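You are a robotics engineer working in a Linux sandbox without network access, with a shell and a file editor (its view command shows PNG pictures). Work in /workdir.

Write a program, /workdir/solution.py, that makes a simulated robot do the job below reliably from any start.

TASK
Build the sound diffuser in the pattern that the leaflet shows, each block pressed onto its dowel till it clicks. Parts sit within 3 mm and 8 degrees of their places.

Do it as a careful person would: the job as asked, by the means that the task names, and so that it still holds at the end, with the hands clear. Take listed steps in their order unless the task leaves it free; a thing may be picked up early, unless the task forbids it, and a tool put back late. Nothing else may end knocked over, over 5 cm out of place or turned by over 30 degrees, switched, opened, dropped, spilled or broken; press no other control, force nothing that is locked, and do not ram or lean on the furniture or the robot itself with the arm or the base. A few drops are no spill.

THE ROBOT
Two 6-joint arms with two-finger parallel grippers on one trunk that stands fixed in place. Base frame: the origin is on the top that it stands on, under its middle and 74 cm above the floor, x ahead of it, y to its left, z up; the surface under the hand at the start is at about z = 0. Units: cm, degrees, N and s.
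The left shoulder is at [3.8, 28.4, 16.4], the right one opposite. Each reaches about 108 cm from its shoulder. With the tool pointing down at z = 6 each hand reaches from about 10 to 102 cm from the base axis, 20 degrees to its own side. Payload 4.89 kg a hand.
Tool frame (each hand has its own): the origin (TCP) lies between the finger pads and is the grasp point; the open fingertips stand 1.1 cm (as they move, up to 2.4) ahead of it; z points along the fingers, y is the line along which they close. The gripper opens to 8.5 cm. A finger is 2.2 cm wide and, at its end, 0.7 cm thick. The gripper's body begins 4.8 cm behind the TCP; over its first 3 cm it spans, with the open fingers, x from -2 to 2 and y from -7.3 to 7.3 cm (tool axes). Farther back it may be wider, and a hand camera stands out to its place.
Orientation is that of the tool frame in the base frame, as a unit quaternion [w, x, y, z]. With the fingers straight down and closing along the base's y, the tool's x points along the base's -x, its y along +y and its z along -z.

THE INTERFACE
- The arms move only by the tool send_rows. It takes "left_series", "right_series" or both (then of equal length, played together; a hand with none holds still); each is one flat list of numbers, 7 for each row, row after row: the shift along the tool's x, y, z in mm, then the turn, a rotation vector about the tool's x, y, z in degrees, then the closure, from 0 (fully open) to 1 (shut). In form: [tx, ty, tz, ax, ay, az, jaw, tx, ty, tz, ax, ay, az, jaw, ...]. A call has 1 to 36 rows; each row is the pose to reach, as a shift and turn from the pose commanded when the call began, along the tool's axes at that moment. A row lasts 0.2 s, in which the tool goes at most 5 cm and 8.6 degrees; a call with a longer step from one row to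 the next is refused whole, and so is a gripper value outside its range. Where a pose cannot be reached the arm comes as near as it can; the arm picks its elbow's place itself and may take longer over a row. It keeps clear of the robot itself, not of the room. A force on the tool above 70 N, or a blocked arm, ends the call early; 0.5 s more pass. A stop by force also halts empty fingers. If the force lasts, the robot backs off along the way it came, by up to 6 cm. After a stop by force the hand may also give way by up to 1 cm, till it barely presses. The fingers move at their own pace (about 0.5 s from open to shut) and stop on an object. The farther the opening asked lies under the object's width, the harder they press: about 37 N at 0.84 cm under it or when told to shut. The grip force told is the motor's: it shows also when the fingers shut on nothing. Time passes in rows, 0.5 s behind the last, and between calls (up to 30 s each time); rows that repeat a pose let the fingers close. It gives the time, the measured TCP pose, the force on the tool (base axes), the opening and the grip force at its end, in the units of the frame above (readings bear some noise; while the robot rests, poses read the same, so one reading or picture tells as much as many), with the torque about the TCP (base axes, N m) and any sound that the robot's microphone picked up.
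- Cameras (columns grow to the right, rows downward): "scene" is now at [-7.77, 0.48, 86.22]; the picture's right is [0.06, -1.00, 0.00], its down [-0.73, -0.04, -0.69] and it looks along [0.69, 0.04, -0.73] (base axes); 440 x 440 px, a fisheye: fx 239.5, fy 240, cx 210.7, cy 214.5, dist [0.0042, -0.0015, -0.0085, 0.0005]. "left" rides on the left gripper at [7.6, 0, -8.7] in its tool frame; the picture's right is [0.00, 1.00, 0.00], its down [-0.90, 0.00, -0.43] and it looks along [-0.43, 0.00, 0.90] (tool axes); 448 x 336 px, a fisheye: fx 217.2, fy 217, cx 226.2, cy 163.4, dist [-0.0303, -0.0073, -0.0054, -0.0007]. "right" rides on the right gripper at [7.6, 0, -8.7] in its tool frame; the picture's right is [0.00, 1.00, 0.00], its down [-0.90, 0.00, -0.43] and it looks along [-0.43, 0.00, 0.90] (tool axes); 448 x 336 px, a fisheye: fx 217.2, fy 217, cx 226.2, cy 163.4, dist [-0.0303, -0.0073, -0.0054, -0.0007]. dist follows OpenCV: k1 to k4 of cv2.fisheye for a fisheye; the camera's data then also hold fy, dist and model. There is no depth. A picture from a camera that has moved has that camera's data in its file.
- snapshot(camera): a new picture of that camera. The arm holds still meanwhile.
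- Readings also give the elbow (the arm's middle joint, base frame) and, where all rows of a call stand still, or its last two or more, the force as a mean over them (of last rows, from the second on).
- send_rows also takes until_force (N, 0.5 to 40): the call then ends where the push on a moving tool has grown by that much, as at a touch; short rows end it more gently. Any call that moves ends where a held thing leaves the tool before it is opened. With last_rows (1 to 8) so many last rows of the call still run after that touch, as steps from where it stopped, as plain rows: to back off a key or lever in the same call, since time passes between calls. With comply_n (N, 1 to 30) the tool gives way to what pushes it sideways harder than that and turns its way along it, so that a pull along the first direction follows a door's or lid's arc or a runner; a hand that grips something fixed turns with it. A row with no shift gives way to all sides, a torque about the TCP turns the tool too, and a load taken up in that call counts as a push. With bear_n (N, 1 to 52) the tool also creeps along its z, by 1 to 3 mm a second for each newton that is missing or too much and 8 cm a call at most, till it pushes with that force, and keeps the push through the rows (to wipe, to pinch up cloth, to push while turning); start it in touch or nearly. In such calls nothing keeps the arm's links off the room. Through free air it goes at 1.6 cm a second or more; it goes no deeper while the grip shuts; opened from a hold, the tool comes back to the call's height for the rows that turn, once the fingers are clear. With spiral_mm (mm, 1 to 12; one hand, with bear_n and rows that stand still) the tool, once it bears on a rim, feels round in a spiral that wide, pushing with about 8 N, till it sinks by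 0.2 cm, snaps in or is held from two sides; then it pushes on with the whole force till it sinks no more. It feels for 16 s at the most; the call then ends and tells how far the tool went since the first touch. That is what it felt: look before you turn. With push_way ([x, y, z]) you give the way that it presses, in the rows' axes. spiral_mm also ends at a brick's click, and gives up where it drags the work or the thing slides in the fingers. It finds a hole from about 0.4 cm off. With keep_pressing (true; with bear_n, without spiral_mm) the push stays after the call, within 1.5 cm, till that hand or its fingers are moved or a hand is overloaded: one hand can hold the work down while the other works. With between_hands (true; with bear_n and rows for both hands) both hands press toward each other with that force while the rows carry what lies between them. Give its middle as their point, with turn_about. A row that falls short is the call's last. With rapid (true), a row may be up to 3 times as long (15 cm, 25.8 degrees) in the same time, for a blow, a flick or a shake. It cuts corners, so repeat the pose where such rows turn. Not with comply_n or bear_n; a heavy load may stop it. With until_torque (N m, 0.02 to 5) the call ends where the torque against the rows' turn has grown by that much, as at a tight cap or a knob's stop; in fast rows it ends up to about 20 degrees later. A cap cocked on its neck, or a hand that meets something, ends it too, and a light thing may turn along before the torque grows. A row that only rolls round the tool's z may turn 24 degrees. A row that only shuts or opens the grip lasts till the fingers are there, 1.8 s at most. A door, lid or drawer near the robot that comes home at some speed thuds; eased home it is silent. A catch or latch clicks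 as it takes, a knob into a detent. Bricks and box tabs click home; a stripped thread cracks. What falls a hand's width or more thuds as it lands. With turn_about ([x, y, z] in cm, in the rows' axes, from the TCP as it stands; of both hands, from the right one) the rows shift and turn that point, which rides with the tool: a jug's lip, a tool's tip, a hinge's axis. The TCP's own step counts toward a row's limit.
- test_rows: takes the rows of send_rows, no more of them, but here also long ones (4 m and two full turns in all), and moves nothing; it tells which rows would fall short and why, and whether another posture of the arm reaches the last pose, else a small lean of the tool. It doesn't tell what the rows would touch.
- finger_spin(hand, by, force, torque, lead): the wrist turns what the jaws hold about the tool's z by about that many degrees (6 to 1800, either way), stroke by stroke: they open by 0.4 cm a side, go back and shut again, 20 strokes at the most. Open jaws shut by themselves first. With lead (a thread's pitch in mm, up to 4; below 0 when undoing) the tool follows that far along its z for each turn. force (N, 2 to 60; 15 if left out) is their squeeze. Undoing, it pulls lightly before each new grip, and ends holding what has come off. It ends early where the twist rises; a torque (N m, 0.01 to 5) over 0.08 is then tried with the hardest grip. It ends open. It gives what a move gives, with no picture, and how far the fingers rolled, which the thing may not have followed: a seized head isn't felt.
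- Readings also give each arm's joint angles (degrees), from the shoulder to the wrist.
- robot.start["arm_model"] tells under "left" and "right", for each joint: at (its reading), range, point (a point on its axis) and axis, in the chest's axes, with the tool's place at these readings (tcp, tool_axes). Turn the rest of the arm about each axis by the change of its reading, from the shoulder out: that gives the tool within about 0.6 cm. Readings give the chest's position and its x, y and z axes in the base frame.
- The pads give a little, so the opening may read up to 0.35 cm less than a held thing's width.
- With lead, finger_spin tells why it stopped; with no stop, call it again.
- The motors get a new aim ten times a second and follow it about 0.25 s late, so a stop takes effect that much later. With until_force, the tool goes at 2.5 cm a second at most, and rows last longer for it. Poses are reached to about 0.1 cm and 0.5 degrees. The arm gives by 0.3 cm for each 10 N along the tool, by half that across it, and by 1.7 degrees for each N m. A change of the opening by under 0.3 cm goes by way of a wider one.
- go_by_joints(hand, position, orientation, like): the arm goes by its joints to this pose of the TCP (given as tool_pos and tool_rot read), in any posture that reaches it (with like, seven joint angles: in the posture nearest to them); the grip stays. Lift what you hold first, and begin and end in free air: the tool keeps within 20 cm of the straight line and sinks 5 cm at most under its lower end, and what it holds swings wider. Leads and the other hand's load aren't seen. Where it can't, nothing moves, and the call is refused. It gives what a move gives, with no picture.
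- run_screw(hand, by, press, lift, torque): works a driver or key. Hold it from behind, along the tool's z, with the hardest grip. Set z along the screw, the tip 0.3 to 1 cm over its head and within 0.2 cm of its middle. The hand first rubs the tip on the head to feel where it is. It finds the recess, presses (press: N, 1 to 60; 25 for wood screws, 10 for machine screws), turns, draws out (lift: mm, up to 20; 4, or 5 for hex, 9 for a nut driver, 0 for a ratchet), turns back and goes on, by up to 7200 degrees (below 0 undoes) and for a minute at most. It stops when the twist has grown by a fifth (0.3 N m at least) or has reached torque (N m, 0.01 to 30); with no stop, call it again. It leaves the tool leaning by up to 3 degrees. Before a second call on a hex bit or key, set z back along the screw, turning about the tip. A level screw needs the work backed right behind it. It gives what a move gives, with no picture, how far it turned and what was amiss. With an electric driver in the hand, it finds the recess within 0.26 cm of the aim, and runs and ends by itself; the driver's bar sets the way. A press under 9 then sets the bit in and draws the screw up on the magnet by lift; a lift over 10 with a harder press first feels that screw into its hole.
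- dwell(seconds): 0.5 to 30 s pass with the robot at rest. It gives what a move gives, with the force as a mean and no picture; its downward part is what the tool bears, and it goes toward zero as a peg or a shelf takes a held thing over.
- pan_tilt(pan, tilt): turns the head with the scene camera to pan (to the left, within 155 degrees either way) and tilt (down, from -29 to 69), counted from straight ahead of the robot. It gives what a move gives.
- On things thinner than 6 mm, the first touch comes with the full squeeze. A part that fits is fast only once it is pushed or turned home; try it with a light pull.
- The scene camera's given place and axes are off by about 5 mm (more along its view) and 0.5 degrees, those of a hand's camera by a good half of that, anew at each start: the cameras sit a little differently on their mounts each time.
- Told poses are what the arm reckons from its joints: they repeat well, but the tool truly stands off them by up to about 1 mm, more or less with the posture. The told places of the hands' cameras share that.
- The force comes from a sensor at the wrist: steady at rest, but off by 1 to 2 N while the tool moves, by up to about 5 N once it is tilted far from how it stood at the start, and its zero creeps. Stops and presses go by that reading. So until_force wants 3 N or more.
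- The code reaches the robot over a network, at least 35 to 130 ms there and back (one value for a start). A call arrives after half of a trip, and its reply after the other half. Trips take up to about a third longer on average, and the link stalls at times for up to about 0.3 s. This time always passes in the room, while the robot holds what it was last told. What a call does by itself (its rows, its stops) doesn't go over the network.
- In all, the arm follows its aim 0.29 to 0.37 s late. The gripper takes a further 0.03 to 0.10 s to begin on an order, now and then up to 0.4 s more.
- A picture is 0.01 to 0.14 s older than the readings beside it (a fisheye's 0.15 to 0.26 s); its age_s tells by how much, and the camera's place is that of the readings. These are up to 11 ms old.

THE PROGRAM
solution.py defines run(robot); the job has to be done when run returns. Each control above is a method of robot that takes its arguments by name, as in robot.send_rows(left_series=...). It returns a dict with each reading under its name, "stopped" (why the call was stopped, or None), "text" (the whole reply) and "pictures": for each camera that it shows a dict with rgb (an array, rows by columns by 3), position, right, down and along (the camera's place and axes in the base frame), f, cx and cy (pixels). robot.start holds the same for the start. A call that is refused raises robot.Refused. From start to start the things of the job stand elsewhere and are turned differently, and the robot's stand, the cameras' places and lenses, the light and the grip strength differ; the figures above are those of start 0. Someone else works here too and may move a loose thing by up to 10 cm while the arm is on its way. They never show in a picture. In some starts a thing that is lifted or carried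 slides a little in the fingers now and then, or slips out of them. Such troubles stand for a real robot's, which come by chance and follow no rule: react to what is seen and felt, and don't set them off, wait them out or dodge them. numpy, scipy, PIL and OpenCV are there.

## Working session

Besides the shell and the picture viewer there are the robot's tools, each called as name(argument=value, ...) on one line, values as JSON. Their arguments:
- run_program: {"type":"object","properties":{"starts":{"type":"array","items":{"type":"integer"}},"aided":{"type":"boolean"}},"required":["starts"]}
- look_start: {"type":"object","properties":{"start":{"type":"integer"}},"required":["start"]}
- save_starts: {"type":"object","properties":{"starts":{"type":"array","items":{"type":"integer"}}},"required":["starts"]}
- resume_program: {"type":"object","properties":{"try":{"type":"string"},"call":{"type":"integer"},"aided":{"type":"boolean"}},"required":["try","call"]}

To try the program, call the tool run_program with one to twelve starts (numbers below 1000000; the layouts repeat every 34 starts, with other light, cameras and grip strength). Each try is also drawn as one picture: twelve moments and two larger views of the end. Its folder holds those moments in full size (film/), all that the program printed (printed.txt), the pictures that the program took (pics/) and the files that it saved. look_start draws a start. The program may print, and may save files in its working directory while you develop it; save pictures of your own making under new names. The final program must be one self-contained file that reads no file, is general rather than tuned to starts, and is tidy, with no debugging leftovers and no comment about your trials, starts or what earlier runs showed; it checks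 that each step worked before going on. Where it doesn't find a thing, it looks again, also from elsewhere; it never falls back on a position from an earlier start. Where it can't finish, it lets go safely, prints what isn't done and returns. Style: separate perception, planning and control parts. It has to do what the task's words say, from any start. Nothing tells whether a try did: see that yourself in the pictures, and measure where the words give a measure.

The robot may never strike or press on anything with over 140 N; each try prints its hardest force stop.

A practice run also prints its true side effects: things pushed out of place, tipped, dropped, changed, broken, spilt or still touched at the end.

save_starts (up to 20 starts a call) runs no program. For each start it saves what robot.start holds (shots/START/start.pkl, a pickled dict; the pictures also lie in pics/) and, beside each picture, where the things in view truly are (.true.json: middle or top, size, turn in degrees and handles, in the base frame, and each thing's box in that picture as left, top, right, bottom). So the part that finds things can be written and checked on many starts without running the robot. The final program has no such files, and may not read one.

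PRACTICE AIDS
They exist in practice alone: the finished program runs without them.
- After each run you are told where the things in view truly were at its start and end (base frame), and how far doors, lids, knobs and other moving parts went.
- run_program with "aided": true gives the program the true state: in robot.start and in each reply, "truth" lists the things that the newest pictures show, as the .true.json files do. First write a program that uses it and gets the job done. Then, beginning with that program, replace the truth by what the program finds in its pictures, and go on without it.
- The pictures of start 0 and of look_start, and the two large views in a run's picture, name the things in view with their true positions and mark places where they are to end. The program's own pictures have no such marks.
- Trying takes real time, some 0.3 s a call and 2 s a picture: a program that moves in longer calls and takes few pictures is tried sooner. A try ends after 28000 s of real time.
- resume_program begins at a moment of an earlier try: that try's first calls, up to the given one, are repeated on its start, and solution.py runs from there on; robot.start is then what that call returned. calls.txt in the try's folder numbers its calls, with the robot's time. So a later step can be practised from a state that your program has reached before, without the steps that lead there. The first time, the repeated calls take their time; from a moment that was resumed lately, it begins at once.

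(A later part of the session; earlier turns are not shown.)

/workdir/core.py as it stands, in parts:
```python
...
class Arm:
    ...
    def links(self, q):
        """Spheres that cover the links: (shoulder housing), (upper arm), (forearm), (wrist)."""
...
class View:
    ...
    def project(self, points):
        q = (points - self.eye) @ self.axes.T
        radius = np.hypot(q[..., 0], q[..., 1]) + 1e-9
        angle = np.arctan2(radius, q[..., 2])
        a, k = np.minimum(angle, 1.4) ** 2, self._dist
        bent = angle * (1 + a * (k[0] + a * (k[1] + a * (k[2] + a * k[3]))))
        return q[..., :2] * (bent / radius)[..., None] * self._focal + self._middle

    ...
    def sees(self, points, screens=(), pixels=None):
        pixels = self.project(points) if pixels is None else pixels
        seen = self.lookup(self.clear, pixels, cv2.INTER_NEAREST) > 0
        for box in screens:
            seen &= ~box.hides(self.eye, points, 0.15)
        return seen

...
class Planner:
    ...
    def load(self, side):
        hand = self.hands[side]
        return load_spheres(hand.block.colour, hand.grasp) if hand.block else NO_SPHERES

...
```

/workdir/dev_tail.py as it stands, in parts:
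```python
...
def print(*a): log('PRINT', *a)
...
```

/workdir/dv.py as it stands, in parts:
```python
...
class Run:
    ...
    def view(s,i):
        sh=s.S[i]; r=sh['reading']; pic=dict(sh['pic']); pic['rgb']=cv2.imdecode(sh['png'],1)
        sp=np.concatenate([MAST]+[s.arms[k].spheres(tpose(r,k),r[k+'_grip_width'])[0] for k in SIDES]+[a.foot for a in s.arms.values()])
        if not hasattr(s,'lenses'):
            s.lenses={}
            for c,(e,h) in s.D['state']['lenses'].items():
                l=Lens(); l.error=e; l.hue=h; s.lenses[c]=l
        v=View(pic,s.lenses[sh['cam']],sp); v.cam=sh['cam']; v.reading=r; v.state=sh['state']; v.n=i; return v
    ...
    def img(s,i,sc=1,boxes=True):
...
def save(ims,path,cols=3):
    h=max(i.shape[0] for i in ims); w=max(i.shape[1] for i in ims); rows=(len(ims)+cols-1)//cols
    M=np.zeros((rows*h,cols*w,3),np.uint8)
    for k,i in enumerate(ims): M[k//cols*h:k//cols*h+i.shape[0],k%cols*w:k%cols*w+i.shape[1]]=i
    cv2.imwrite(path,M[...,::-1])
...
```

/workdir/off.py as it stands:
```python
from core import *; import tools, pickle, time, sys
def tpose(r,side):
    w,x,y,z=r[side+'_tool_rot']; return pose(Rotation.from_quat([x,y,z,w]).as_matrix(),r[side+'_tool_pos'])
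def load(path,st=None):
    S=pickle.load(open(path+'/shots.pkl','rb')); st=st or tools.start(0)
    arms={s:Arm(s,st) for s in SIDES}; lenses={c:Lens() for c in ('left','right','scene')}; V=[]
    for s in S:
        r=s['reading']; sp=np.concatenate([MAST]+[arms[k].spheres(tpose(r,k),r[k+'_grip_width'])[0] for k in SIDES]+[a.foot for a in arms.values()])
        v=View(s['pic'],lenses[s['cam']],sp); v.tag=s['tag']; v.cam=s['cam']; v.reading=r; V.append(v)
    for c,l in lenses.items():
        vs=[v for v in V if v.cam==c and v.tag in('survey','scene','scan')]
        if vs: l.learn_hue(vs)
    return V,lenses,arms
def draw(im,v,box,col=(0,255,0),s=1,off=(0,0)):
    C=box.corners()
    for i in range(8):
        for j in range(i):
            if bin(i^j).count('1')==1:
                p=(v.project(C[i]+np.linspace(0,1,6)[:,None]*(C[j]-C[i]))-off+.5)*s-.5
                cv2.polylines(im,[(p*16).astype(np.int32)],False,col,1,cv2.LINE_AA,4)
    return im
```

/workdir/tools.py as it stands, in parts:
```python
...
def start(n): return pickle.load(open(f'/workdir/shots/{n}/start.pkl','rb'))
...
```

```bash
cd /workdir && cat parts/p4b_finders*
```

```text
# ======================================================================================
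# Perception: finding the things
# ======================================================================================
FLAT = (30, 30, 1e-3, 1e-3, 1e-3, 30)  # freedom of a thing that stands flat on the desk
LOOSE = (3, 3, 2, 25, 25, 25)
MOUNT_SPREAD = np.array([0.3, 0.3, 0.5, 0.005, 0.005, 0.005])  # how far a hand camera may sit off its told place


def plane(xs, ys, z):
    return grid(xs, ys, [z]).reshape(len(xs), len(ys), 3)


def frame_parts(world):
    parts = [(Outline.of_box(Box(pose(p=(0, 0, RIM_TOP / 2)), FRAME_SIZE), 1.2, top_only=True), None)]
    for colour in COLOURS:
        boxes = [Box(seat(cell, c), block_size(c)) for cell, c in world.placed.items() if c == colour]
        if boxes:
            parts.append((join([Outline.of_box(box, 0.7, top_only=True) for box in boxes]), colour))
    free = [Outline.of_dowel(cell) for cell in CELLS if cell not in world.placed]
    return parts + ([(join(free), "dowel")] if free else [])


def join(outlines):
    return Outline(*(np.concatenate([getattr(o, name) for o in outlines]) for name in ("points", "first", "second")))


class Shrunk(Box):
    """A box that doesn't hide its own edges."""

    def hides(self, eye, points, grow=0.0):
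        return super().hides(eye, points + 0.35 * unit(eye - points), -0.03)


def fit_frame(views, world, T, reaches, others=()):
    def screens(frame):
        return [Shrunk(box.T, 2 * box.half) for box in world.placed_boxes(frame)] + world.loose + list(others)

    return fit_pose(views, frame_parts(world), T, FLAT, reaches, screens)


def calibrate_lenses(views, world):
    """Finds how the cameras sit from pictures of the bare frame; gives the frame's pose, or None if they disagree."""
    marks = np.concatenate([[(*PITCH * cell_offset(cell), DOWEL_EDGE) for cell in CELLS],
                            CORNERS[1::2] * FRAME_SIZE * (0.5, 0.5, 1)])
    sightings = []
    for view in views:
        if view.sees(apply(world.frame, marks)).mean() > 0.7:
            fit = max((fit_pose([view], frame_parts(world), world.frame @ pose(p=start), (3, 3, 1.5, 1.5, 1.5, 10),
                                (0.6, 0.45, 0.3, 0.2, 0.15)) for start in (0 * X, *0.6 * compass(6))), key=lambda fit: fit.support)
            seen = marks[view.sees(apply(fit.T, marks))]
            if fit.support > 0.6:
                sightings.append((view, seen, view.project(apply(fit.T, seen))))
    lenses = list(dict.fromkeys(view.lens for view in views))
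    if any(sum(view.lens is lens for view, _, _ in sightings) < 2 for lens in lenses):
        return None

    def misfits(unknowns):
        for lens, error in zip(lenses, unknowns[3:].reshape(-1, 6)):
            lens.error = error * MOUNT_SPREAD
        frame = world.frame @ flat_pose(*unknowns[:3])
        pixels = [(view.project(apply(frame, seen)) - found).ravel() for view, seen, found in sightings]
        return np.concatenate([np.concatenate(pixels) / 0.7, unknowns[3:]])

    best = least_squares(misfits, np.zeros(3 + 6 * len(lenses)), loss="soft_l1").x
    if np.sqrt(np.mean(misfits(best) ** 2)) < 1.5:
        return world.frame @ flat_pose(*best[:3])
    misfits(0 * best)
    return None


def track_frame(view, world, others=()):
    """The frame's pose from one picture, or None where it isn't about where it was."""
    fit = fit_frame([view], world, world.frame, (0.6, 0.45, 0.3, 0.2, 0.15), others)
    rivals = [fit_frame([view], world, fit.T @ pose(p=PITCH * way), (0.15,), others).support for way in compass(4)]
    return fit.T if fit.count > 40 and fit.support > max(0.5, *rivals) and gap(fit.T, world.frame)[0] < 1.5 else None


def search_frame(views, world, xs=(5, 62), ys=(-42, 42)):
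    """Finds the frame by its dowels and the blocks that already sit on it."""
    step = 0.3
    xs, ys = np.arange(xs[0] - 10, xs[1] + 10, step), np.arange(ys[0] - 10, ys[1] + 10, step)
    maps = {None: ndimage.gaussian_filter(ndimage.maximum_filter(
        agreement(views, "dowel", plane(xs, ys, DOWEL_EDGE))[0], 2), 0.7)}
    maps[None] -= ndimage.uniform_filter(maps[None], 9)
    for colour in set(world.placed.values()):
        top = agreement(views, colour, plane(xs, ys, PLATE_TOP + HEIGHTS[colour]))[0]
        maps[colour] = ndimage.uniform_filter(top, 15) - 0.5 * ndimage.uniform_filter(top, 25)
    border, found = int(10 / step), []
    for yaw in np.arange(0, 360 if world.placed else 180, 2.0):
        score = 0
        for cell in CELLS:
            i, j = border + np.round(turn(Z, yaw)[:2, :2] @ cell_offset(cell) * PITCH / step).astype(int)
            score = score + maps[world.placed.get(cell)][i:i + len(xs) - 2 * border, j:j + len(ys) - 2 * border]
        i, j = np.unravel_index(score.argmax(), score.shape)
        found.append((score[i, j], xs[border + i], ys[border + j], yaw))
    T = flat_pose(*max(found)[1:])
    near = best_views(views, T[:3, 3] + 3 * Z, [], 8)
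    fit = fit_frame(near, world, T, (0.6, 0.5, 0.4, 0.3))
    if not world.placed and hanger_lead(views, fit.T, world.loose) < 0:
        fit.T = fit.T @ flat_pose(0, 0, 180)
    return fit


def hanger_lead(views, frame, screens):
    """By how much more the frame's +y side shows the brass hanger than its other side."""
    spots = apply(HANGER.T, grid([-1.7, -1, 1, 1.7], [-0.7, 0, 0.7], [0.5]))
    sides = [agreement(views, "brass", apply(frame @ flat_pose(0, 0, yaw), spots), screens)[0].mean() for yaw in (0, 180)]
    return sides[0] - sides[1]


def sheet_pose(x, y, yaw):
    return flat_pose(x, y, yaw - 90) @ pose(turn(X, SHEET_SLOPE))


def search_sheet(views):
    """Finds the leaflet: white within its margins, dark at the chart, and no paper round it."""
    width, length = SHEET_SIZE
    side, rising = width / 2, np.linspace(1, length - 1, 8)
    white = np.concatenate([grid([-side + 0.8, side - 0.8], rising, [0]), grid(np.linspace(-19, 19, 9), [0.7, 13.6], [0])])
    dark = np.concatenate([grid([-side - 1.2, side + 1.2], rising[:4], [0]), grid(np.linspace(-19, 19, 9), [-1.2], [0]),
                           grid(CHART_AT[0] + np.array([-4, 0, 4]), CHART_AT[1] + np.array([-3, 0, 3]), [0])])
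    best = np.array([55.0, 0.0, 0.0])
    for steps, counts in (((1.5, 1.5, 5), (10, 26, 3)), ((0.4, 0.4, 1), (4, 4, 4))):
        trials = best + grid(*[step * np.arange(-n, n + 1) for step, n in zip(steps, counts)])
        poses = np.array([sheet_pose(0, 0, yaw) for yaw in np.unique(trials[:, 2])])
        turned = poses[np.unique(trials[:, 2], return_inverse=True)[1], :3, :3]
        points = np.concatenate([white, dark]) @ np.swapaxes(turned, 1, 2) + (trials * (1, 1, 0))[:, None]
        paper = agreement(views, "paper", points)[0]
        score = paper[:, :len(white)].mean(1) - paper[:, len(white):].mean(1)
        best = trials[score.argmax()]
    return sheet_pose(*best) if score.max() > 0.3 else None


def read_chart(view, sheet, screens):
    """The pattern from the leaflet's view from above, or None where this picture leaves a doubt."""
    middles = np.array([(*CHART_PITCH * cell_offset(cell), 0) for cell in CELLS])
    half = CHART_PITCH * np.array([2, 1.5]) + 0.6
    border = np.concatenate([grid(np.linspace(-0.9, 0.9, 8) * half[0], [-half[1], half[1]], [0]),
                             grid([-half[0], half[0]], np.linspace(-0.9, 0.9, 6) * half[1], [0])])
    outward = 0.4 * np.sign(border) * np.isclose(np.abs(border), (*half, 1))
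    places = grid(CHART_AT[0] + np.arange(-1.6, 1.7, 0.15), CHART_AT[1] + np.arange(-1.6, 1.7, 0.15), [0])[:, None]

    def colours(points):
        return view.sample(view.smooth, apply(sheet, points))

    contrast = tones(colours(places + border + outward))[2] - tones(colours(places + border - outward))[2]
    place = places[np.minimum(contrast, 1).mean(1).argmax()]
    patches = place + middles[:, None] + grid([-0.5, 0, 0.5], [-0.5, 0, 0.5], [0])
    if np.minimum(contrast, 1).mean(1).max() < 0.6 or view.sees(apply(sheet, patches), screens).mean(1).min() < 1:
        return None
    paper = np.median(colours(place + border + 1.5 * outward), 0)
    u, v, l = (a - b for a, b in zip(tones(np.median(colours(patches), 1)), tones(paper)))
    names = np.where(u < -0.3, "orange", np.where(u + v > 0.3, "blue", np.where(l > np.median(l[np.abs(u) < 0.15]), "cream", "black")))
    if any((names == colour).sum() != EACH for colour in COLOURS) or l[names == "cream"].min() < l[names == "black"].max() + 0.2:
        return None
    hanger = grid([-0.8, 0.8], half[1] + np.array([0.5, 1.1]), [0])
    upper, lower = (tones(colours(place + way * hanger))[1].mean() for way in (1, -1))
    return dict(zip(CELLS, (str(name) for name in (names if upper < lower else names[::-1]))))


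def search_desk(views):
    """y of the desk's right and left edges."""
    ys = np.arange(-90, 90, 0.5)
    points = plane(np.arange(10, 70, 1.5), ys, 0)
    wood = np.median(agreement(views, "desk", points, doubt=0.05)[0] + agreement(views, "board", points, doubt=0.05)[0], 0)
    inside = np.clip(wood, 0, 0.7) - 0.35
    span = int(DESK_WIDTH / 0.5)
    first = int(np.convolve(inside, np.ones(span), "valid").argmax())
    return ys[first], ys[first] + DESK_WIDTH


def search_boards(views, world):
    xs, ys = np.arange(0, 75, 0.5), np.arange(-75, 75, 0.5)
    points = plane(xs, ys, BOARD_SIZE[2])
    evidence = agreement(views, "board", points)[0] - agreement(views, "desk", points)[0]
    evidence[(world.frame_boxes()[0].distance(points) < 0.5) | (points[..., 1] < world.desk[0])] = -0.5
    local, boards = plane(np.arange(-24, 24.1, 0.5), np.arange(-24, 24.1, 0.5), 0), []
    for _ in range(2):
        found = []
        for yaw in np.arange(-90, 90, 3.0):
            kernel = Box(flat_pose(0, 0, yaw), (*BOARD_SIZE[:2], 9)).distance(local) < 0
            score = cv2.filter2D(evidence, -1, kernel / kernel.sum(), borderType=cv2.BORDER_CONSTANT)
            i, j = np.unravel_index(score.argmax(), score.shape)
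            found.append((score[i, j], xs[i], ys[j], yaw))
        if max(found)[0] > 0.15:
            boards.append(Box(flat_pose(*max(found)[1:], BOARD_SIZE[2] / 2), BOARD_SIZE))
            evidence[boards[-1].distance(points) < 1] = -0.5
    return boards


@functools.lru_cache(maxsize=None)
def resting_turns(colour):
    """Ways in which a block may stand, lie or lean."""
    turns = [turn(Z, yaw) for yaw in range(0, 90, 10)]
    turns += [turn(Z, way) @ turn(X, 18) @ turn(Z, yaw) for way in range(0, 360, 45) for yaw in range(0, 90, 22)]
    turns += [turn(Z, yaw) @ turn(X, pitch) @ turn(Z, roll) for yaw in range(0, 180, 12)
              for pitch, roll in ((90, 0), (90, 18), (90, -18), (74, 0), (106, 0), (56, 0), (124, 0))]
    return np.array(turns)


def settled(block, world):
    """A fitted pose made level, and set on the desk or a board, where it nearly is so."""
    R = block.T[:3, :3]
    up = R[:, np.abs(R[2]).argmax()]
    up = up * np.sign(up[2])
    if angle_between(up, Z) > 3.5:
        return block.T
    T = pose(turn_onto(up, Z) @ R, block.centre)
    lowest = Box(T, 2 * block.half).corners()[:, 2].min()
    on_board = any(board.distance(block.centre * (1, 1, 0)) < 0.5 for board in world.boards)
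    floor = BOARD_SIZE[2] if on_board else 0.0
    return shifted(T, (floor - lowest) * Z) if abs(floor - lowest) < 0.45 else T


def steadiness(colour, T, supports):
    """1 for a pose in which a block is borne on all sides, less where it would hover or fall over."""
    outline = apply(T, block_outline(colour, 1.1).points)
    gaps = np.min([outline[:, 2]] + [box.distance(outline) for box in supports], axis=0)
    borne = (outline[gaps < 0.55] - T[:3, 3]) @ compass(8).T
    return 1.0 if borne.max(0, initial=-9).min() > -0.3 and gaps.min() > -0.7 else 0.72


def block_fill(views, colour, T, screens):
    """Share of a block's visible faces that has its colour, and how much of them is seen."""
    normals = np.repeat(np.concatenate([np.eye(3), -np.eye(3)]), 8, axis=0)
    spots = np.where(normals != 0, normals, np.tile(0.6 * CORNERS, (6, 1))) * np.array(block_size(colour)) / 2
    points, normals = apply(T, spots), normals @ T[:3, :3].T
    total, seen, whole = 0.0, 1e-3, 1e-2
    for view in views:
        facing = -(unit(points - view.eye) * normals).sum(-1)
        weight = counted_faces(colour, [normals], [facing - 0.2])[0] * facing
        whole += weight.sum()
        weight = weight * view.sees(points, screens)
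        total, seen = total + weight @ view.sample(view.looks(colour), points), seen + weight.sum()
    return total / seen, seen / whole


def fit_block(views, colour, T, screens, reaches=(1.0, 0.7, 0.5, 0.35, 0.25), spacing=1.1):
    fit = fit_pose(views, [(block_outline(colour, spacing), colour)], T, LOOSE, reaches, screens)
    fit.support *= min(1.0, block_fill(views, colour, fit.T, screens)[0] / 0.6) * min(1.0, fit.count / 16)
    if colour == "cream":
        fit.support *= np.clip(silhouette_score(views, colour, fit.T[None], screens)[0] / 0.3, 0, 1)
    return fit


def likeliest(fits, colour, supports):
    return max(fits, key=lambda fit: fit.support * steadiness(colour, fit.T, supports))


def refit_block(views, colour, T, screens, supports):
    """Fits a block from a pose that is nearly right; the squat ones may rest on another face than was thought."""
    turns = [np.eye(3)] + ([turn(X, 90), turn(Y, 90)] if abs(HEIGHTS[colour] - WIDTH) < 2 else [])
    fits = [fit_block(views, colour, T @ pose(R), screens, (0.8, 0.6, 0.4, 0.3, 0.25), 0.7) for R in turns]
    fits[0].support += 0.02
    return likeliest(fits, colour, supports)


def locate_block(views, colour, point, screens, supports):
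    """The best pose for a block of this colour round a point."""
    turns = resting_turns(colour)
    rise = np.abs(turns[:, 2]) @ (np.array(block_size(colour)) / 2)
    floor = max(0.0, point[2] - 3.6)
    poses = np.tile(np.eye(4), (len(turns), 1, 1))
    poses[:, :3, :3], poses[:, :2, 3], poses[:, 2, 3] = turns, point[:2], rise + floor + 0.4
    for step, keep in ((1.3, 40), (0.6, 14), (0.3, 6)):
        moves = np.concatenate([grid([-step, 0, step], [-step, 0, step], [0]), grid([0], [0], [-0.5, 0.6])])
        trials = np.repeat(poses[:, None], len(moves), 1)
        trials[..., :3, 3] += moves
        scores = silhouette_score(views[:5], colour, trials.reshape(-1, 4, 4), screens).reshape(len(poses), -1)
        order = np.argsort(-scores.max(1))[:keep]
        poses = trials[order, scores.argmax(1)[order]]
        if scores.max() < 0.12:
            return Fit(poses[0], 0.0, 0)
    if colour == "cream":
        upright = [flat_pose(*xy, yaw, floor + 2) for xy in (poses[0, :2, 3], point[:2]) for yaw in (0, 30, 60)]
        poses = np.concatenate([poses[:4], upright])
    fit = likeliest([fit_block(views, colour, T, screens) for T in poses], colour, supports)
    return refit_block(views, colour, fit.T, screens, supports) if fit.support > 0.2 else fit


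def could_rest(block, world, others):
    """Whether a block may truly be there: on the desk or on something, and inside nothing."""
    things = others + world.screens() + world.frame_boxes() + world.leaflet_boxes()[1:]
    core, lowest = apply(block.T, 0.5 * CORNERS * block.half), block.corners()[:, 2].min()
    outline = apply(block.T, block_outline(block.colour, 1.1).points)
    borne = lowest < BOARD_SIZE[2] + 0.9 or any(box.distance(outline).min() < 0.7 for box in things)
    return (borne and lowest > -0.9 and world.on_desk(block.centre, -0.5)
            and all(box.distance(core).min() > 0 for box in things))


def colour_peaks(views, world, colour, region):
    """Places where the views agree on a block's colour, best first."""
    xs, ys = (np.arange(*span, 0.75) for span in region)
    layers = [(xs, ys, 3.5)]
    if world.frame is not None:
        over_frame = [axis[np.abs(axis - middle) < 15] for axis, middle in zip((xs, ys), world.frame[:2, 3])]
        tallest = max((HEIGHTS[placed] for placed in world.placed.values()), default=1.2)
        layers += [(*over_frame, z) for z in np.arange(6, tallest + 6, 2.5) if min(map(len, over_frame))]
    peaks = []
    for layer in layers:
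        points = plane(*layer)
        filled = agreement(views, colour, points, world.leaflet_boxes()[:1])[0]
        score = ndimage.uniform_filter(filled, 4) - (0.7 * ndimage.uniform_filter(filled, 14) if colour == "cream" else 0)
        score = ndimage.gaussian_filter(score, 1.2) * world.on_desk(points, 0.5)
        for box in world.screens() + world.leaflet_boxes()[1:]:
            score[box.distance(points) < 0.8] = 0
        high = (score == ndimage.maximum_filter(score, 5)) & (score > (0.1 if colour == "cream" else 0.3))
        peaks += [(value - 0.01 * point[2], *point) for value, point in zip(score[high], points[high])]
    return [np.array(peak[1:]) for peak in sorted(peaks, reverse=True)]


def search_blocks(views, world, colour, fixtures, region=((3, 80), (-76, 76))):
    """Blocks of one colour besides those that the world knows, best first; fixtures are the robot's fixed spheres."""
    def clear_of_robot(point):
        return (np.linalg.norm(fixtures[:, :3] - point, axis=1) > fixtures[:, 3] + 1.5).all()

    found = []
    for point in list(filter(clear_of_robot, colour_peaks(views, world, colour, region)))[:9]:
        screens = world.screens() + found
        near = best_views(views, point, screens, 7)
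        if near and all(block.distance(point) > 0.8 for block in found):
            supports = screens + world.boards + world.frame_boxes()
            fit = locate_block(near, colour, point, screens, supports)
            block = Block(colour, fit.T, fit.support * steadiness(colour, fit.T, supports) * min(1, 0.4 + 0.3 * len(near)), near)
            if fit.support > 0.42 and clear_of_robot(block.centre) and could_rest(block, world, found):
                block.T = settled(block, world)
                if block.T[2, 2] < 0:
                    block.turn_ends()
                found.append(block)
    return sorted(found, key=lambda block: -block.support)


def seems_gone(view, block, screens):
    """Whether a picture shows the block's place well, but not the block."""
    fill, seen = block_fill([view], block.colour, block.T, screens)
    if seen < 0.7 or np.linalg.norm(view.eye - block.centre) > 36 or angle_between(view.eye - block.centre, Z) > 50:
        return False
    fit = fit_block([view], block.colour, block.T, screens, (0.7, 0.5, 0.3))
    return fill < 0.2 or (fit.count >= 16 and (fit.support < 0.3 or gap(fit.T, block.T)[0] > 1.3))


def hole_contrast(view, block, end, screens):
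    """By how much the middle of an end face (+1 or -1) is darker than the ring round it; None if not seen well."""
    face = block.T @ pose(p=(0, 0, end * block.half[2]))
    ring = compass(12)
    middles = grid(np.arange(-0.3, 0.31, 0.1), np.arange(-0.3, 0.31, 0.1), [0])[:, None]
    to_eye = view.eye - face[:3, 3]
    if (angle_between(to_eye, end * face[:3, 2]) > 58 or np.linalg.norm(to_eye) > 27
            or not view.sees(apply(face, ring), screens).all()):
        return None
    light = np.log(view.smooth.mean(-1) + 4)
    inner, outer = (view.sample(light, apply(face, middles + radius * ring)) for radius in (0.22, 0.85))
    return float((np.percentile(outer, 20, axis=1) - inner.mean(1)).max())


def fit_held(view, colour, T):
    """Fits the block in the fingers, where it can only slide along the pads or swing about the line between them."""
    def fit_from(start, swing, reaches):
        return fit_pose([view], [(block_outline(colour, 0.35), colour)], start, (0.6, 0.06, 0.6, 0.6, swing, 0.6), reaches)

    best = fit_from(T, 0.6, (0.35, 0.25, 0.15, 0.1))
    for swing, pitches, lead in ((0.6, [0], 0.02), (6, [-14, 0, 14], 0.1)):
        if best.support < 0.8:
            fits = [fit_from(T @ pose(turn(Y, pitch), (x, 0, z)), swing, (0.8, 0.6, 0.4, 0.25, 0.15, 0.1))
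                    for x, z, pitch in grid([-0.7, 0, 0.7], [-1.2, -0.4, 0.4], pitches)]
            rivals = [fit for fit in fits if fit.support > best.support + lead and fit.count > 0.7 * best.count
                      and gap(fit.T, T)[0] < 2.2]
            best = max(rivals, key=lambda fit: fit.support, default=best)
    return best
```

```bash
cd /workdir && ls runs/013_start3 runs/013_start3/film | head -40; ./lg 013_start3 | grep -n -iE "blocked|forearm" | head -5 | cut -c1-250; python3 - <<'E'
import json,glob
for f in sorted(glob.glob('shots/3/pics/*.true.json'))[:1]:
    d=json.load(open(f)); 
    for t in (d if isinstance(d,list) else d.get('things',d)): print(str(t)[:200])
E
```

```text
runs/013_start3:
calls.txt
dev.pkl
film
film.png
log.txt
pics
printed.txt
solution.py

runs/013_start3/film:
00_0s.png
01_44s.png
02_88s.png
03_157s.png
04_225s.png
05_358s.png
06_495s.png
07_719s.png
08_845s.png
09_1049s.png
10_1230s.png
11_1511s.png
186:[711 p82] send r p [41.76, -44.2, 9.74] F [-2.4, 1.3, 0.8] w 8.52 4 (right hand): the arm was blocked (forearm on something outside); the commanded pose is None
187:[711 p82] PRINT Trying again: the right hand didn't arrive: stopped in row 4 (right hand): the arm was blocked (forearm on something outside); the commanded pose is now the measured one
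193:[722 p83] send r p [41.45, -44.01, 9.69] F [-2.1, 1.5, 1.2] w 8.52 4 (right hand): the arm was blocked (forearm on something outside); the commanded pose is None
194:[722 p83] PRINT Trying again: the right hand didn't arrive: stopped in row 4 (right hand): the arm was blocked (forearm on something outside); the commanded pose is now the measured one
196:[724 p83] send r p [41.5, -44.03, 9.65] F [-2.0, 1.6, 1.0] w 8.52 3 (right hand): the arm was blocked (forearm on something outside); the commanded pose is None
{'name': 'diffuser frame', 'centre': [33.3, -2.5, 1.6], 'size': [21.2, 19.6, 3.2], 'yaw': -109.0, 'tilt': 0, 'foot_top_z': [0.0, 3.2], 'box': [76, -67, 238, 27]}
{'name': 'diffuser block', 'centre': [56.5, 35.8, 1.5], 'size': [4.5, 4.5, 3.0], 'yaw': -2.0, 'tilt': 0, 'foot_top_z': [0.0, 3.0], 'box': [349, 70, 383, 101]}
{'name': 'diffuser block', 'centre': [23.2, -20.7, 2.6], 'size': [4.5, 4.5, 3.0], 'yaw': -16.0, 'tilt': 0, 'foot_top_z': [1.1, 4.1]}
{'name': 'diffuser block', 'centre': [44.1, 17.2, 2.6], 'size': [4.5, 4.5, 3.0], 'yaw': -35.0, 'tilt': 0, 'foot_top_z': [1.1, 4.1], 'box': [254, -18, 303, 24]}
{'name': 'diffuser block', 'centre': [56.7, -36.5, 3.3], 'size': [4.5, 4.5, 5.5], 'yaw': -159.0, 'tilt': 19, 'foot_top_z': [0.0, 6.6], 'box': [13, 82, 46, 125]}
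{'name': 'diffuser block', 'centre': [39.7, 30.7, 5.1], 'size': [4.5, 4.5, 8.0], 'yaw': -111.0, 'tilt': 0, 'foot_top_z': [1.1, 9.1], 'box': [311, -40, 398, 34]}
{'name': 'diffuser block', 'centre': [29.8, -54.0, 2.3], 'size': [4.5, 4.5, 8.0], 'yaw': 170.0, 'tilt': 90, 'foot_top_z': [0.0, 4.5]}
{'name': 'diffuser block', 'centre': [46.6, 40.8, 5.1], 'size': [4.5, 4.5, 8.0], 'yaw': -162.0, 'tilt': 0, 'foot_top_z': [1.1, 9.1], 'box': [363, 10, 426, 75]}
{'name': 'diffuser block', 'centre': [28.2, -33.3, 3.9], 'size': [4.5, 4.5, 5.5], 'yaw': 12.0, 'tilt': 0, 'foot_top_z': [1.1, 6.6], 'box': [37, -21, 66, 11]}
{'name': 'diffuser block', 'centre': [29.8, 44.1, 3.3], 'size': [4.5, 4.5, 5.5], 'yaw': -109.0, 'tilt': 20, 'foot_top_z': [0.0, 6.7], 'box': [361, -36, 420, 19]}
{'name': 'diffuser block', 'centre': [40.2, -19.9, 6.4], 'size': [4.5, 4.5, 10.5], 'yaw': 161.0, 'tilt': 0, 'foot_top_z': [1.1, 11.6], 'box': [18, -35, 114, 59]}
{'name': 'diffuser block', 'centre': [19.4, 35.7, 5.3], 'size': [4.5, 4.5, 10.5], 'yaw': 103.0, 'tilt': 0, 'foot_top_z': [0.0, 10.5]}
{'name': 'diffuser block', 'centre': [50.8, -55.3, 2.3], 'size': [4.5, 4.5, 10.5], 'yaw': -68.0, 'tilt': 90, 'foot_top_z': [0.0, 4.5], 'box': [0, 72, 18, 110]}
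{'name': 'diffuser leaflet', 'centre': [67.6, -3.2, 13.3], 'size': [42.0, 19.3, 26.5], 'yaw': -90.0, 'tilt': 0, 'foot_top_z': [0.0, 26.5], 'box': [4, 84, 313, 280]}
{'name': 'block board', 'centre': [38.5, -33.5, 0.6], 'size': [28.0, 31.0, 1.1], 'yaw': -90.0, 'tilt': 0, 'foot_top_z': [0.0, 1.1], 'box': [1, -54, 137, 108]}
{'name': 'block board', 'centre': [38.5, 27.5, 0.6], 'size': [28.0, 31.0, 1.1], 'yaw': -90.0, 'tilt': 0, 'foot_top_z': [0.0, 1.1], 'box': [241, -67, 430, 96]}
```

```bash
cd /workdir; ls runs/*.png runs/013* -d
```

```text
runs/013_start0
runs/013_start1
runs/013_start10
runs/013_start16
runs/013_start2
runs/013_start20
runs/013_start3
runs/013_start7ls: cannot access 'runs/*.png': No such file or directory
```

View /workdir/runs/013_start3/film/07_719s.png

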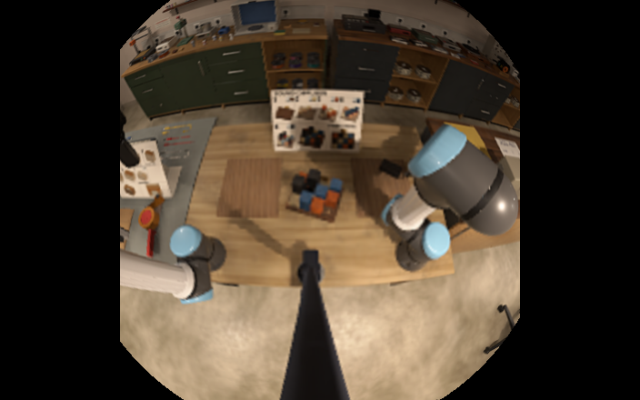

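```bash
cd /workdir && ./tl 013_start3 660 760 | head -30; python3 - <<'E'
from dv import *
R=Run('013_start3')
for i in (81,82):
    r=R.S[i]['reading']; print(r['t'], r['right_tool_pos'], r['right_joint angles'], r['right_elbow'])
print(R.D['state']['desk'])
E
grep -n "71[0-9]\.\|72[0-9]\." runs/013_start3/calls.txt | head -10
```

```text
[666 p77] send r 12 p [33.91, 4.71, 11.96] F [0.1, 0.5, 0.9] w 4.48 18 (right hand): F by a snap
[666 p77] ERR r black [-0.06 0.03 0.12] spirals 0 pitch 1
[670 p77] PLACED (1, 0) black 11
[670 p77] pick (right, black[50.72 -55.38 2.25] t90 s0.91, 7.4, tilt, 32, pitch, 58) 0.1s
[675 p78] look_at [48.57 -49.94 2.25] 19 1 of 1
[675 p78] hole black 1 0.874 t 90
[675 p78] tracked black[50.74 -55.36 2.25] t90 s0.91 True 8
[675 p78] pick (right, black[50.74 -55.36 2.25] t90 s0.91, 7.4, tilt, 15, pitch, 105) 0.2s
[680 p79] hole black -1 0.447 t 90
[680 p79] tracked black[50.78 -55.39 2.25] t90 s0.91 True 9
[680 p79] pick (right, black[50.78 -55.39 2.25] t90 s0.91, 7.4, tilt, 15, pitch, 105) 0.2s
[690 p80] set_down (([47.58, -37.59, 4.56]), 15) 0.2s
[694 p81] set_down (([47.57, -35.08, 4.59]), 15) 0.2s
[700 p81] send r 4 p [47.53, -35.12, 4.61] F [1.3, -0.8, -1.1] w 4.52 15 (right hand): F by a None
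[705 p81] pick (right, black[45.95 -38.03 3.35] t90 s0.91, 7.4, tilt, 32, pitch, 58) 0.1s
[709 p82] tracked black[46.01 -37.94 3.35] t90 s0.91 True 1
[709 p82] pick (right, black[46.01 -37.94 3.35] t90 s0.91, 7.4, tilt, 45, pitch, 45) 0.1s
[709 p82] pick (right, black[46.01 -37.94 3.35] t90 s0.91, 7.4, tilt, 45, pitch, 45) 0.1s
[711 p82] send r p [41.76, -44.2, 9.74] F [-2.4, 1.3, 0.8] w 8.52 4 (right hand): the arm was blocked (forearm on something outside); the commanded po
[711 p82] PRINT Trying again: the right hand didnt arrive: stopped in row 4 (right hand): the arm was blocked (forearm on something outside); the comm
[711 p82] pick (right, black[46.01 -37.94 3.35] t90 s0.91, 7.4, tilt, 32, pitch, 58) 0.1s
[719 p83] hole black 1 0.083 t 90
[719 p83] tracked black[45.98 -37.9 3.35] t90 s0.91 True 2
[719 p83] pick (right, black[45.98 -37.9 3.35] t90 s0.91, 7.4, tilt, 45, pitch, 45) 0.1s
[719 p83] pick (right, black[45.98 -37.9 3.35] t90 s0.91, 7.4, tilt, 45, pitch, 45) 0.1s
[722 p83] send r p [41.45, -44.01, 9.69] F [-2.1, 1.5, 1.2] w 8.52 4 (right hand): the arm was blocked (forearm on something outside); the commanded p
[722 p83] PRINT Trying again: the right hand didnt arrive: stopped in row 4 (right hand): the arm was blocked (forearm on something outside); the comm
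[722 p83] pick (right, black[45.98 -37.9 3.35] t90 s0.91, 7.4, tilt, 45, pitch, 45) 0.1s
[724 p83] send r p [41.5, -44.03, 9.65] F [-2.0, 1.6, 1.0] w 8.52 3 (right hand): the arm was blocked (forearm on something outside); the commanded po
[724 p83] PRINT Trying again: the right hand didnt arrive: stopped in row 3 (right hand): the arm was blocked (forearm on something outside); the comm
708.6 [42.34, -44.3, 10.33] [-48.2, -13.8, 0.0, 143.2, 118.4, 59.9, 68.9] [-0.29, -34.01, 57.7]
719.1 [42.26, -44.21, 10.36] [-48.4, -14.3, 0.0, 143.6, 118.4, 59.6, -110.7] [-0.4, -33.7, 57.59]
(np.float64(-63.0), np.float64(54.0))
361:361 711.1 s send_rows
362:362 715.2 s send_rows
363:363 719.1 s send_rows
364:364 719.2 s snapshot
365:365 721.9 s send_rows
366:366 724.1 s send_rows
367:367 728.1 s send_rows
```

```bash
cd /workdir && python3 - <<'E'
from dv import *
R=Run('013_start3')
r=R.S[81]['reading']
a=R.arms['right']
q=np.array([np.delete(r['right_joint angles'],2)])
h,u,f,w=a.links(q)
print(f[0][-4:]); print(w[0])
ims=[]
for i in range(len(R.S)):
    v=R.view(i)
    p=np.array([[22,-68,22.]])
    if v.sees(p).all() and len(ims)<9 and np.linalg.norm(v.eye-p[0])<60:
        im=R.img(i,1,False)
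        for s in np.concatenate([f[0][-2:],w[0]]):
            c=v.project(s[None,:3])[0]; cv2.circle(im,(int(c[0]),int(c[1])),2,(0,255,0),-1)
        ims.append(im)
print(len(ims))
save(ims,'v/a.png')
E
```

```text
[[ 13.9  -49.79  40.26   3.9 ]
 [ 15.91 -52.05  37.78   3.9 ]
 [ 17.93 -54.31  35.29   3.9 ]
 [ 19.95 -56.56  32.8    3.9 ]]
[[ 18.46 -57.9   32.8    4.3 ]
 [ 20.65 -55.94  32.8    4.3 ]
 [ 22.84 -53.98  32.8    4.3 ]
 [ 25.03 -52.02  32.8    4.3 ]
 [ 27.23 -50.06  32.8    4.3 ]
 [ 29.42 -48.1   32.8    4.3 ]
 [ 28.11 -46.64  33.18   4.3 ]
 [ 29.68 -48.39  32.72   4.3 ]
 [ 31.25 -50.15  32.27   4.3 ]
 [ 32.82 -51.91  31.81   4.3 ]
 [ 34.39 -53.66  31.35   4.3 ]
 [ 35.96 -55.42  30.89   4.3 ]
 [ 35.43 -56.33  32.59   4.3 ]
 [ 36.09 -55.19  30.47   4.3 ]
 [ 36.75 -54.05  28.34   4.3 ]
 [ 37.41 -52.9   26.22   4.3 ]
 [ 38.07 -51.76  24.1    4.3 ]]
5
```

View /workdir/v/a.png

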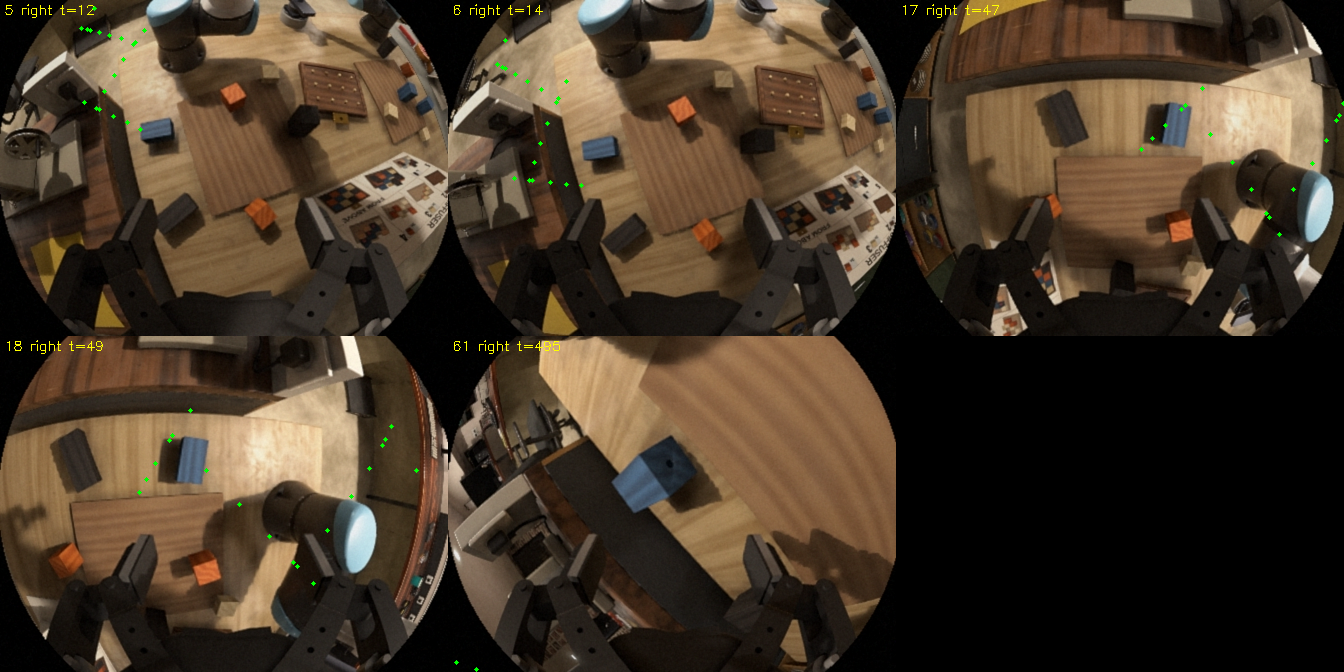

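```bash
cd /workdir && python3 - <<'E'
from dv import *
R=Run('013_start3')
ims=[]
for i in (4,5,17,18):
    ims.append(R.img(i,2,False)); print(i,R.view(i).eye)
save(ims,'v/a.png',2)
import tools
ims=[]
for s in range(0,34,2):
    st=tools.start(s); im=np.asarray(st['pictures']['scene']['rgb'])
    im=cv2.resize(im[110:340,250:440],None,fx=1.3,fy=1.3); cv2.putText(im,str(s),(4,14),0,0.5,(255,255,0),1); ims.append(im)
save(ims,'v/b.png',6)
E
```

```text
4 [31.53 19.59 51.92]
5 [ 52.   -43.2   52.68]
17 [ 39.97 -54.23  44.21]
18 [ 37.12 -54.22  41.6 ]
```

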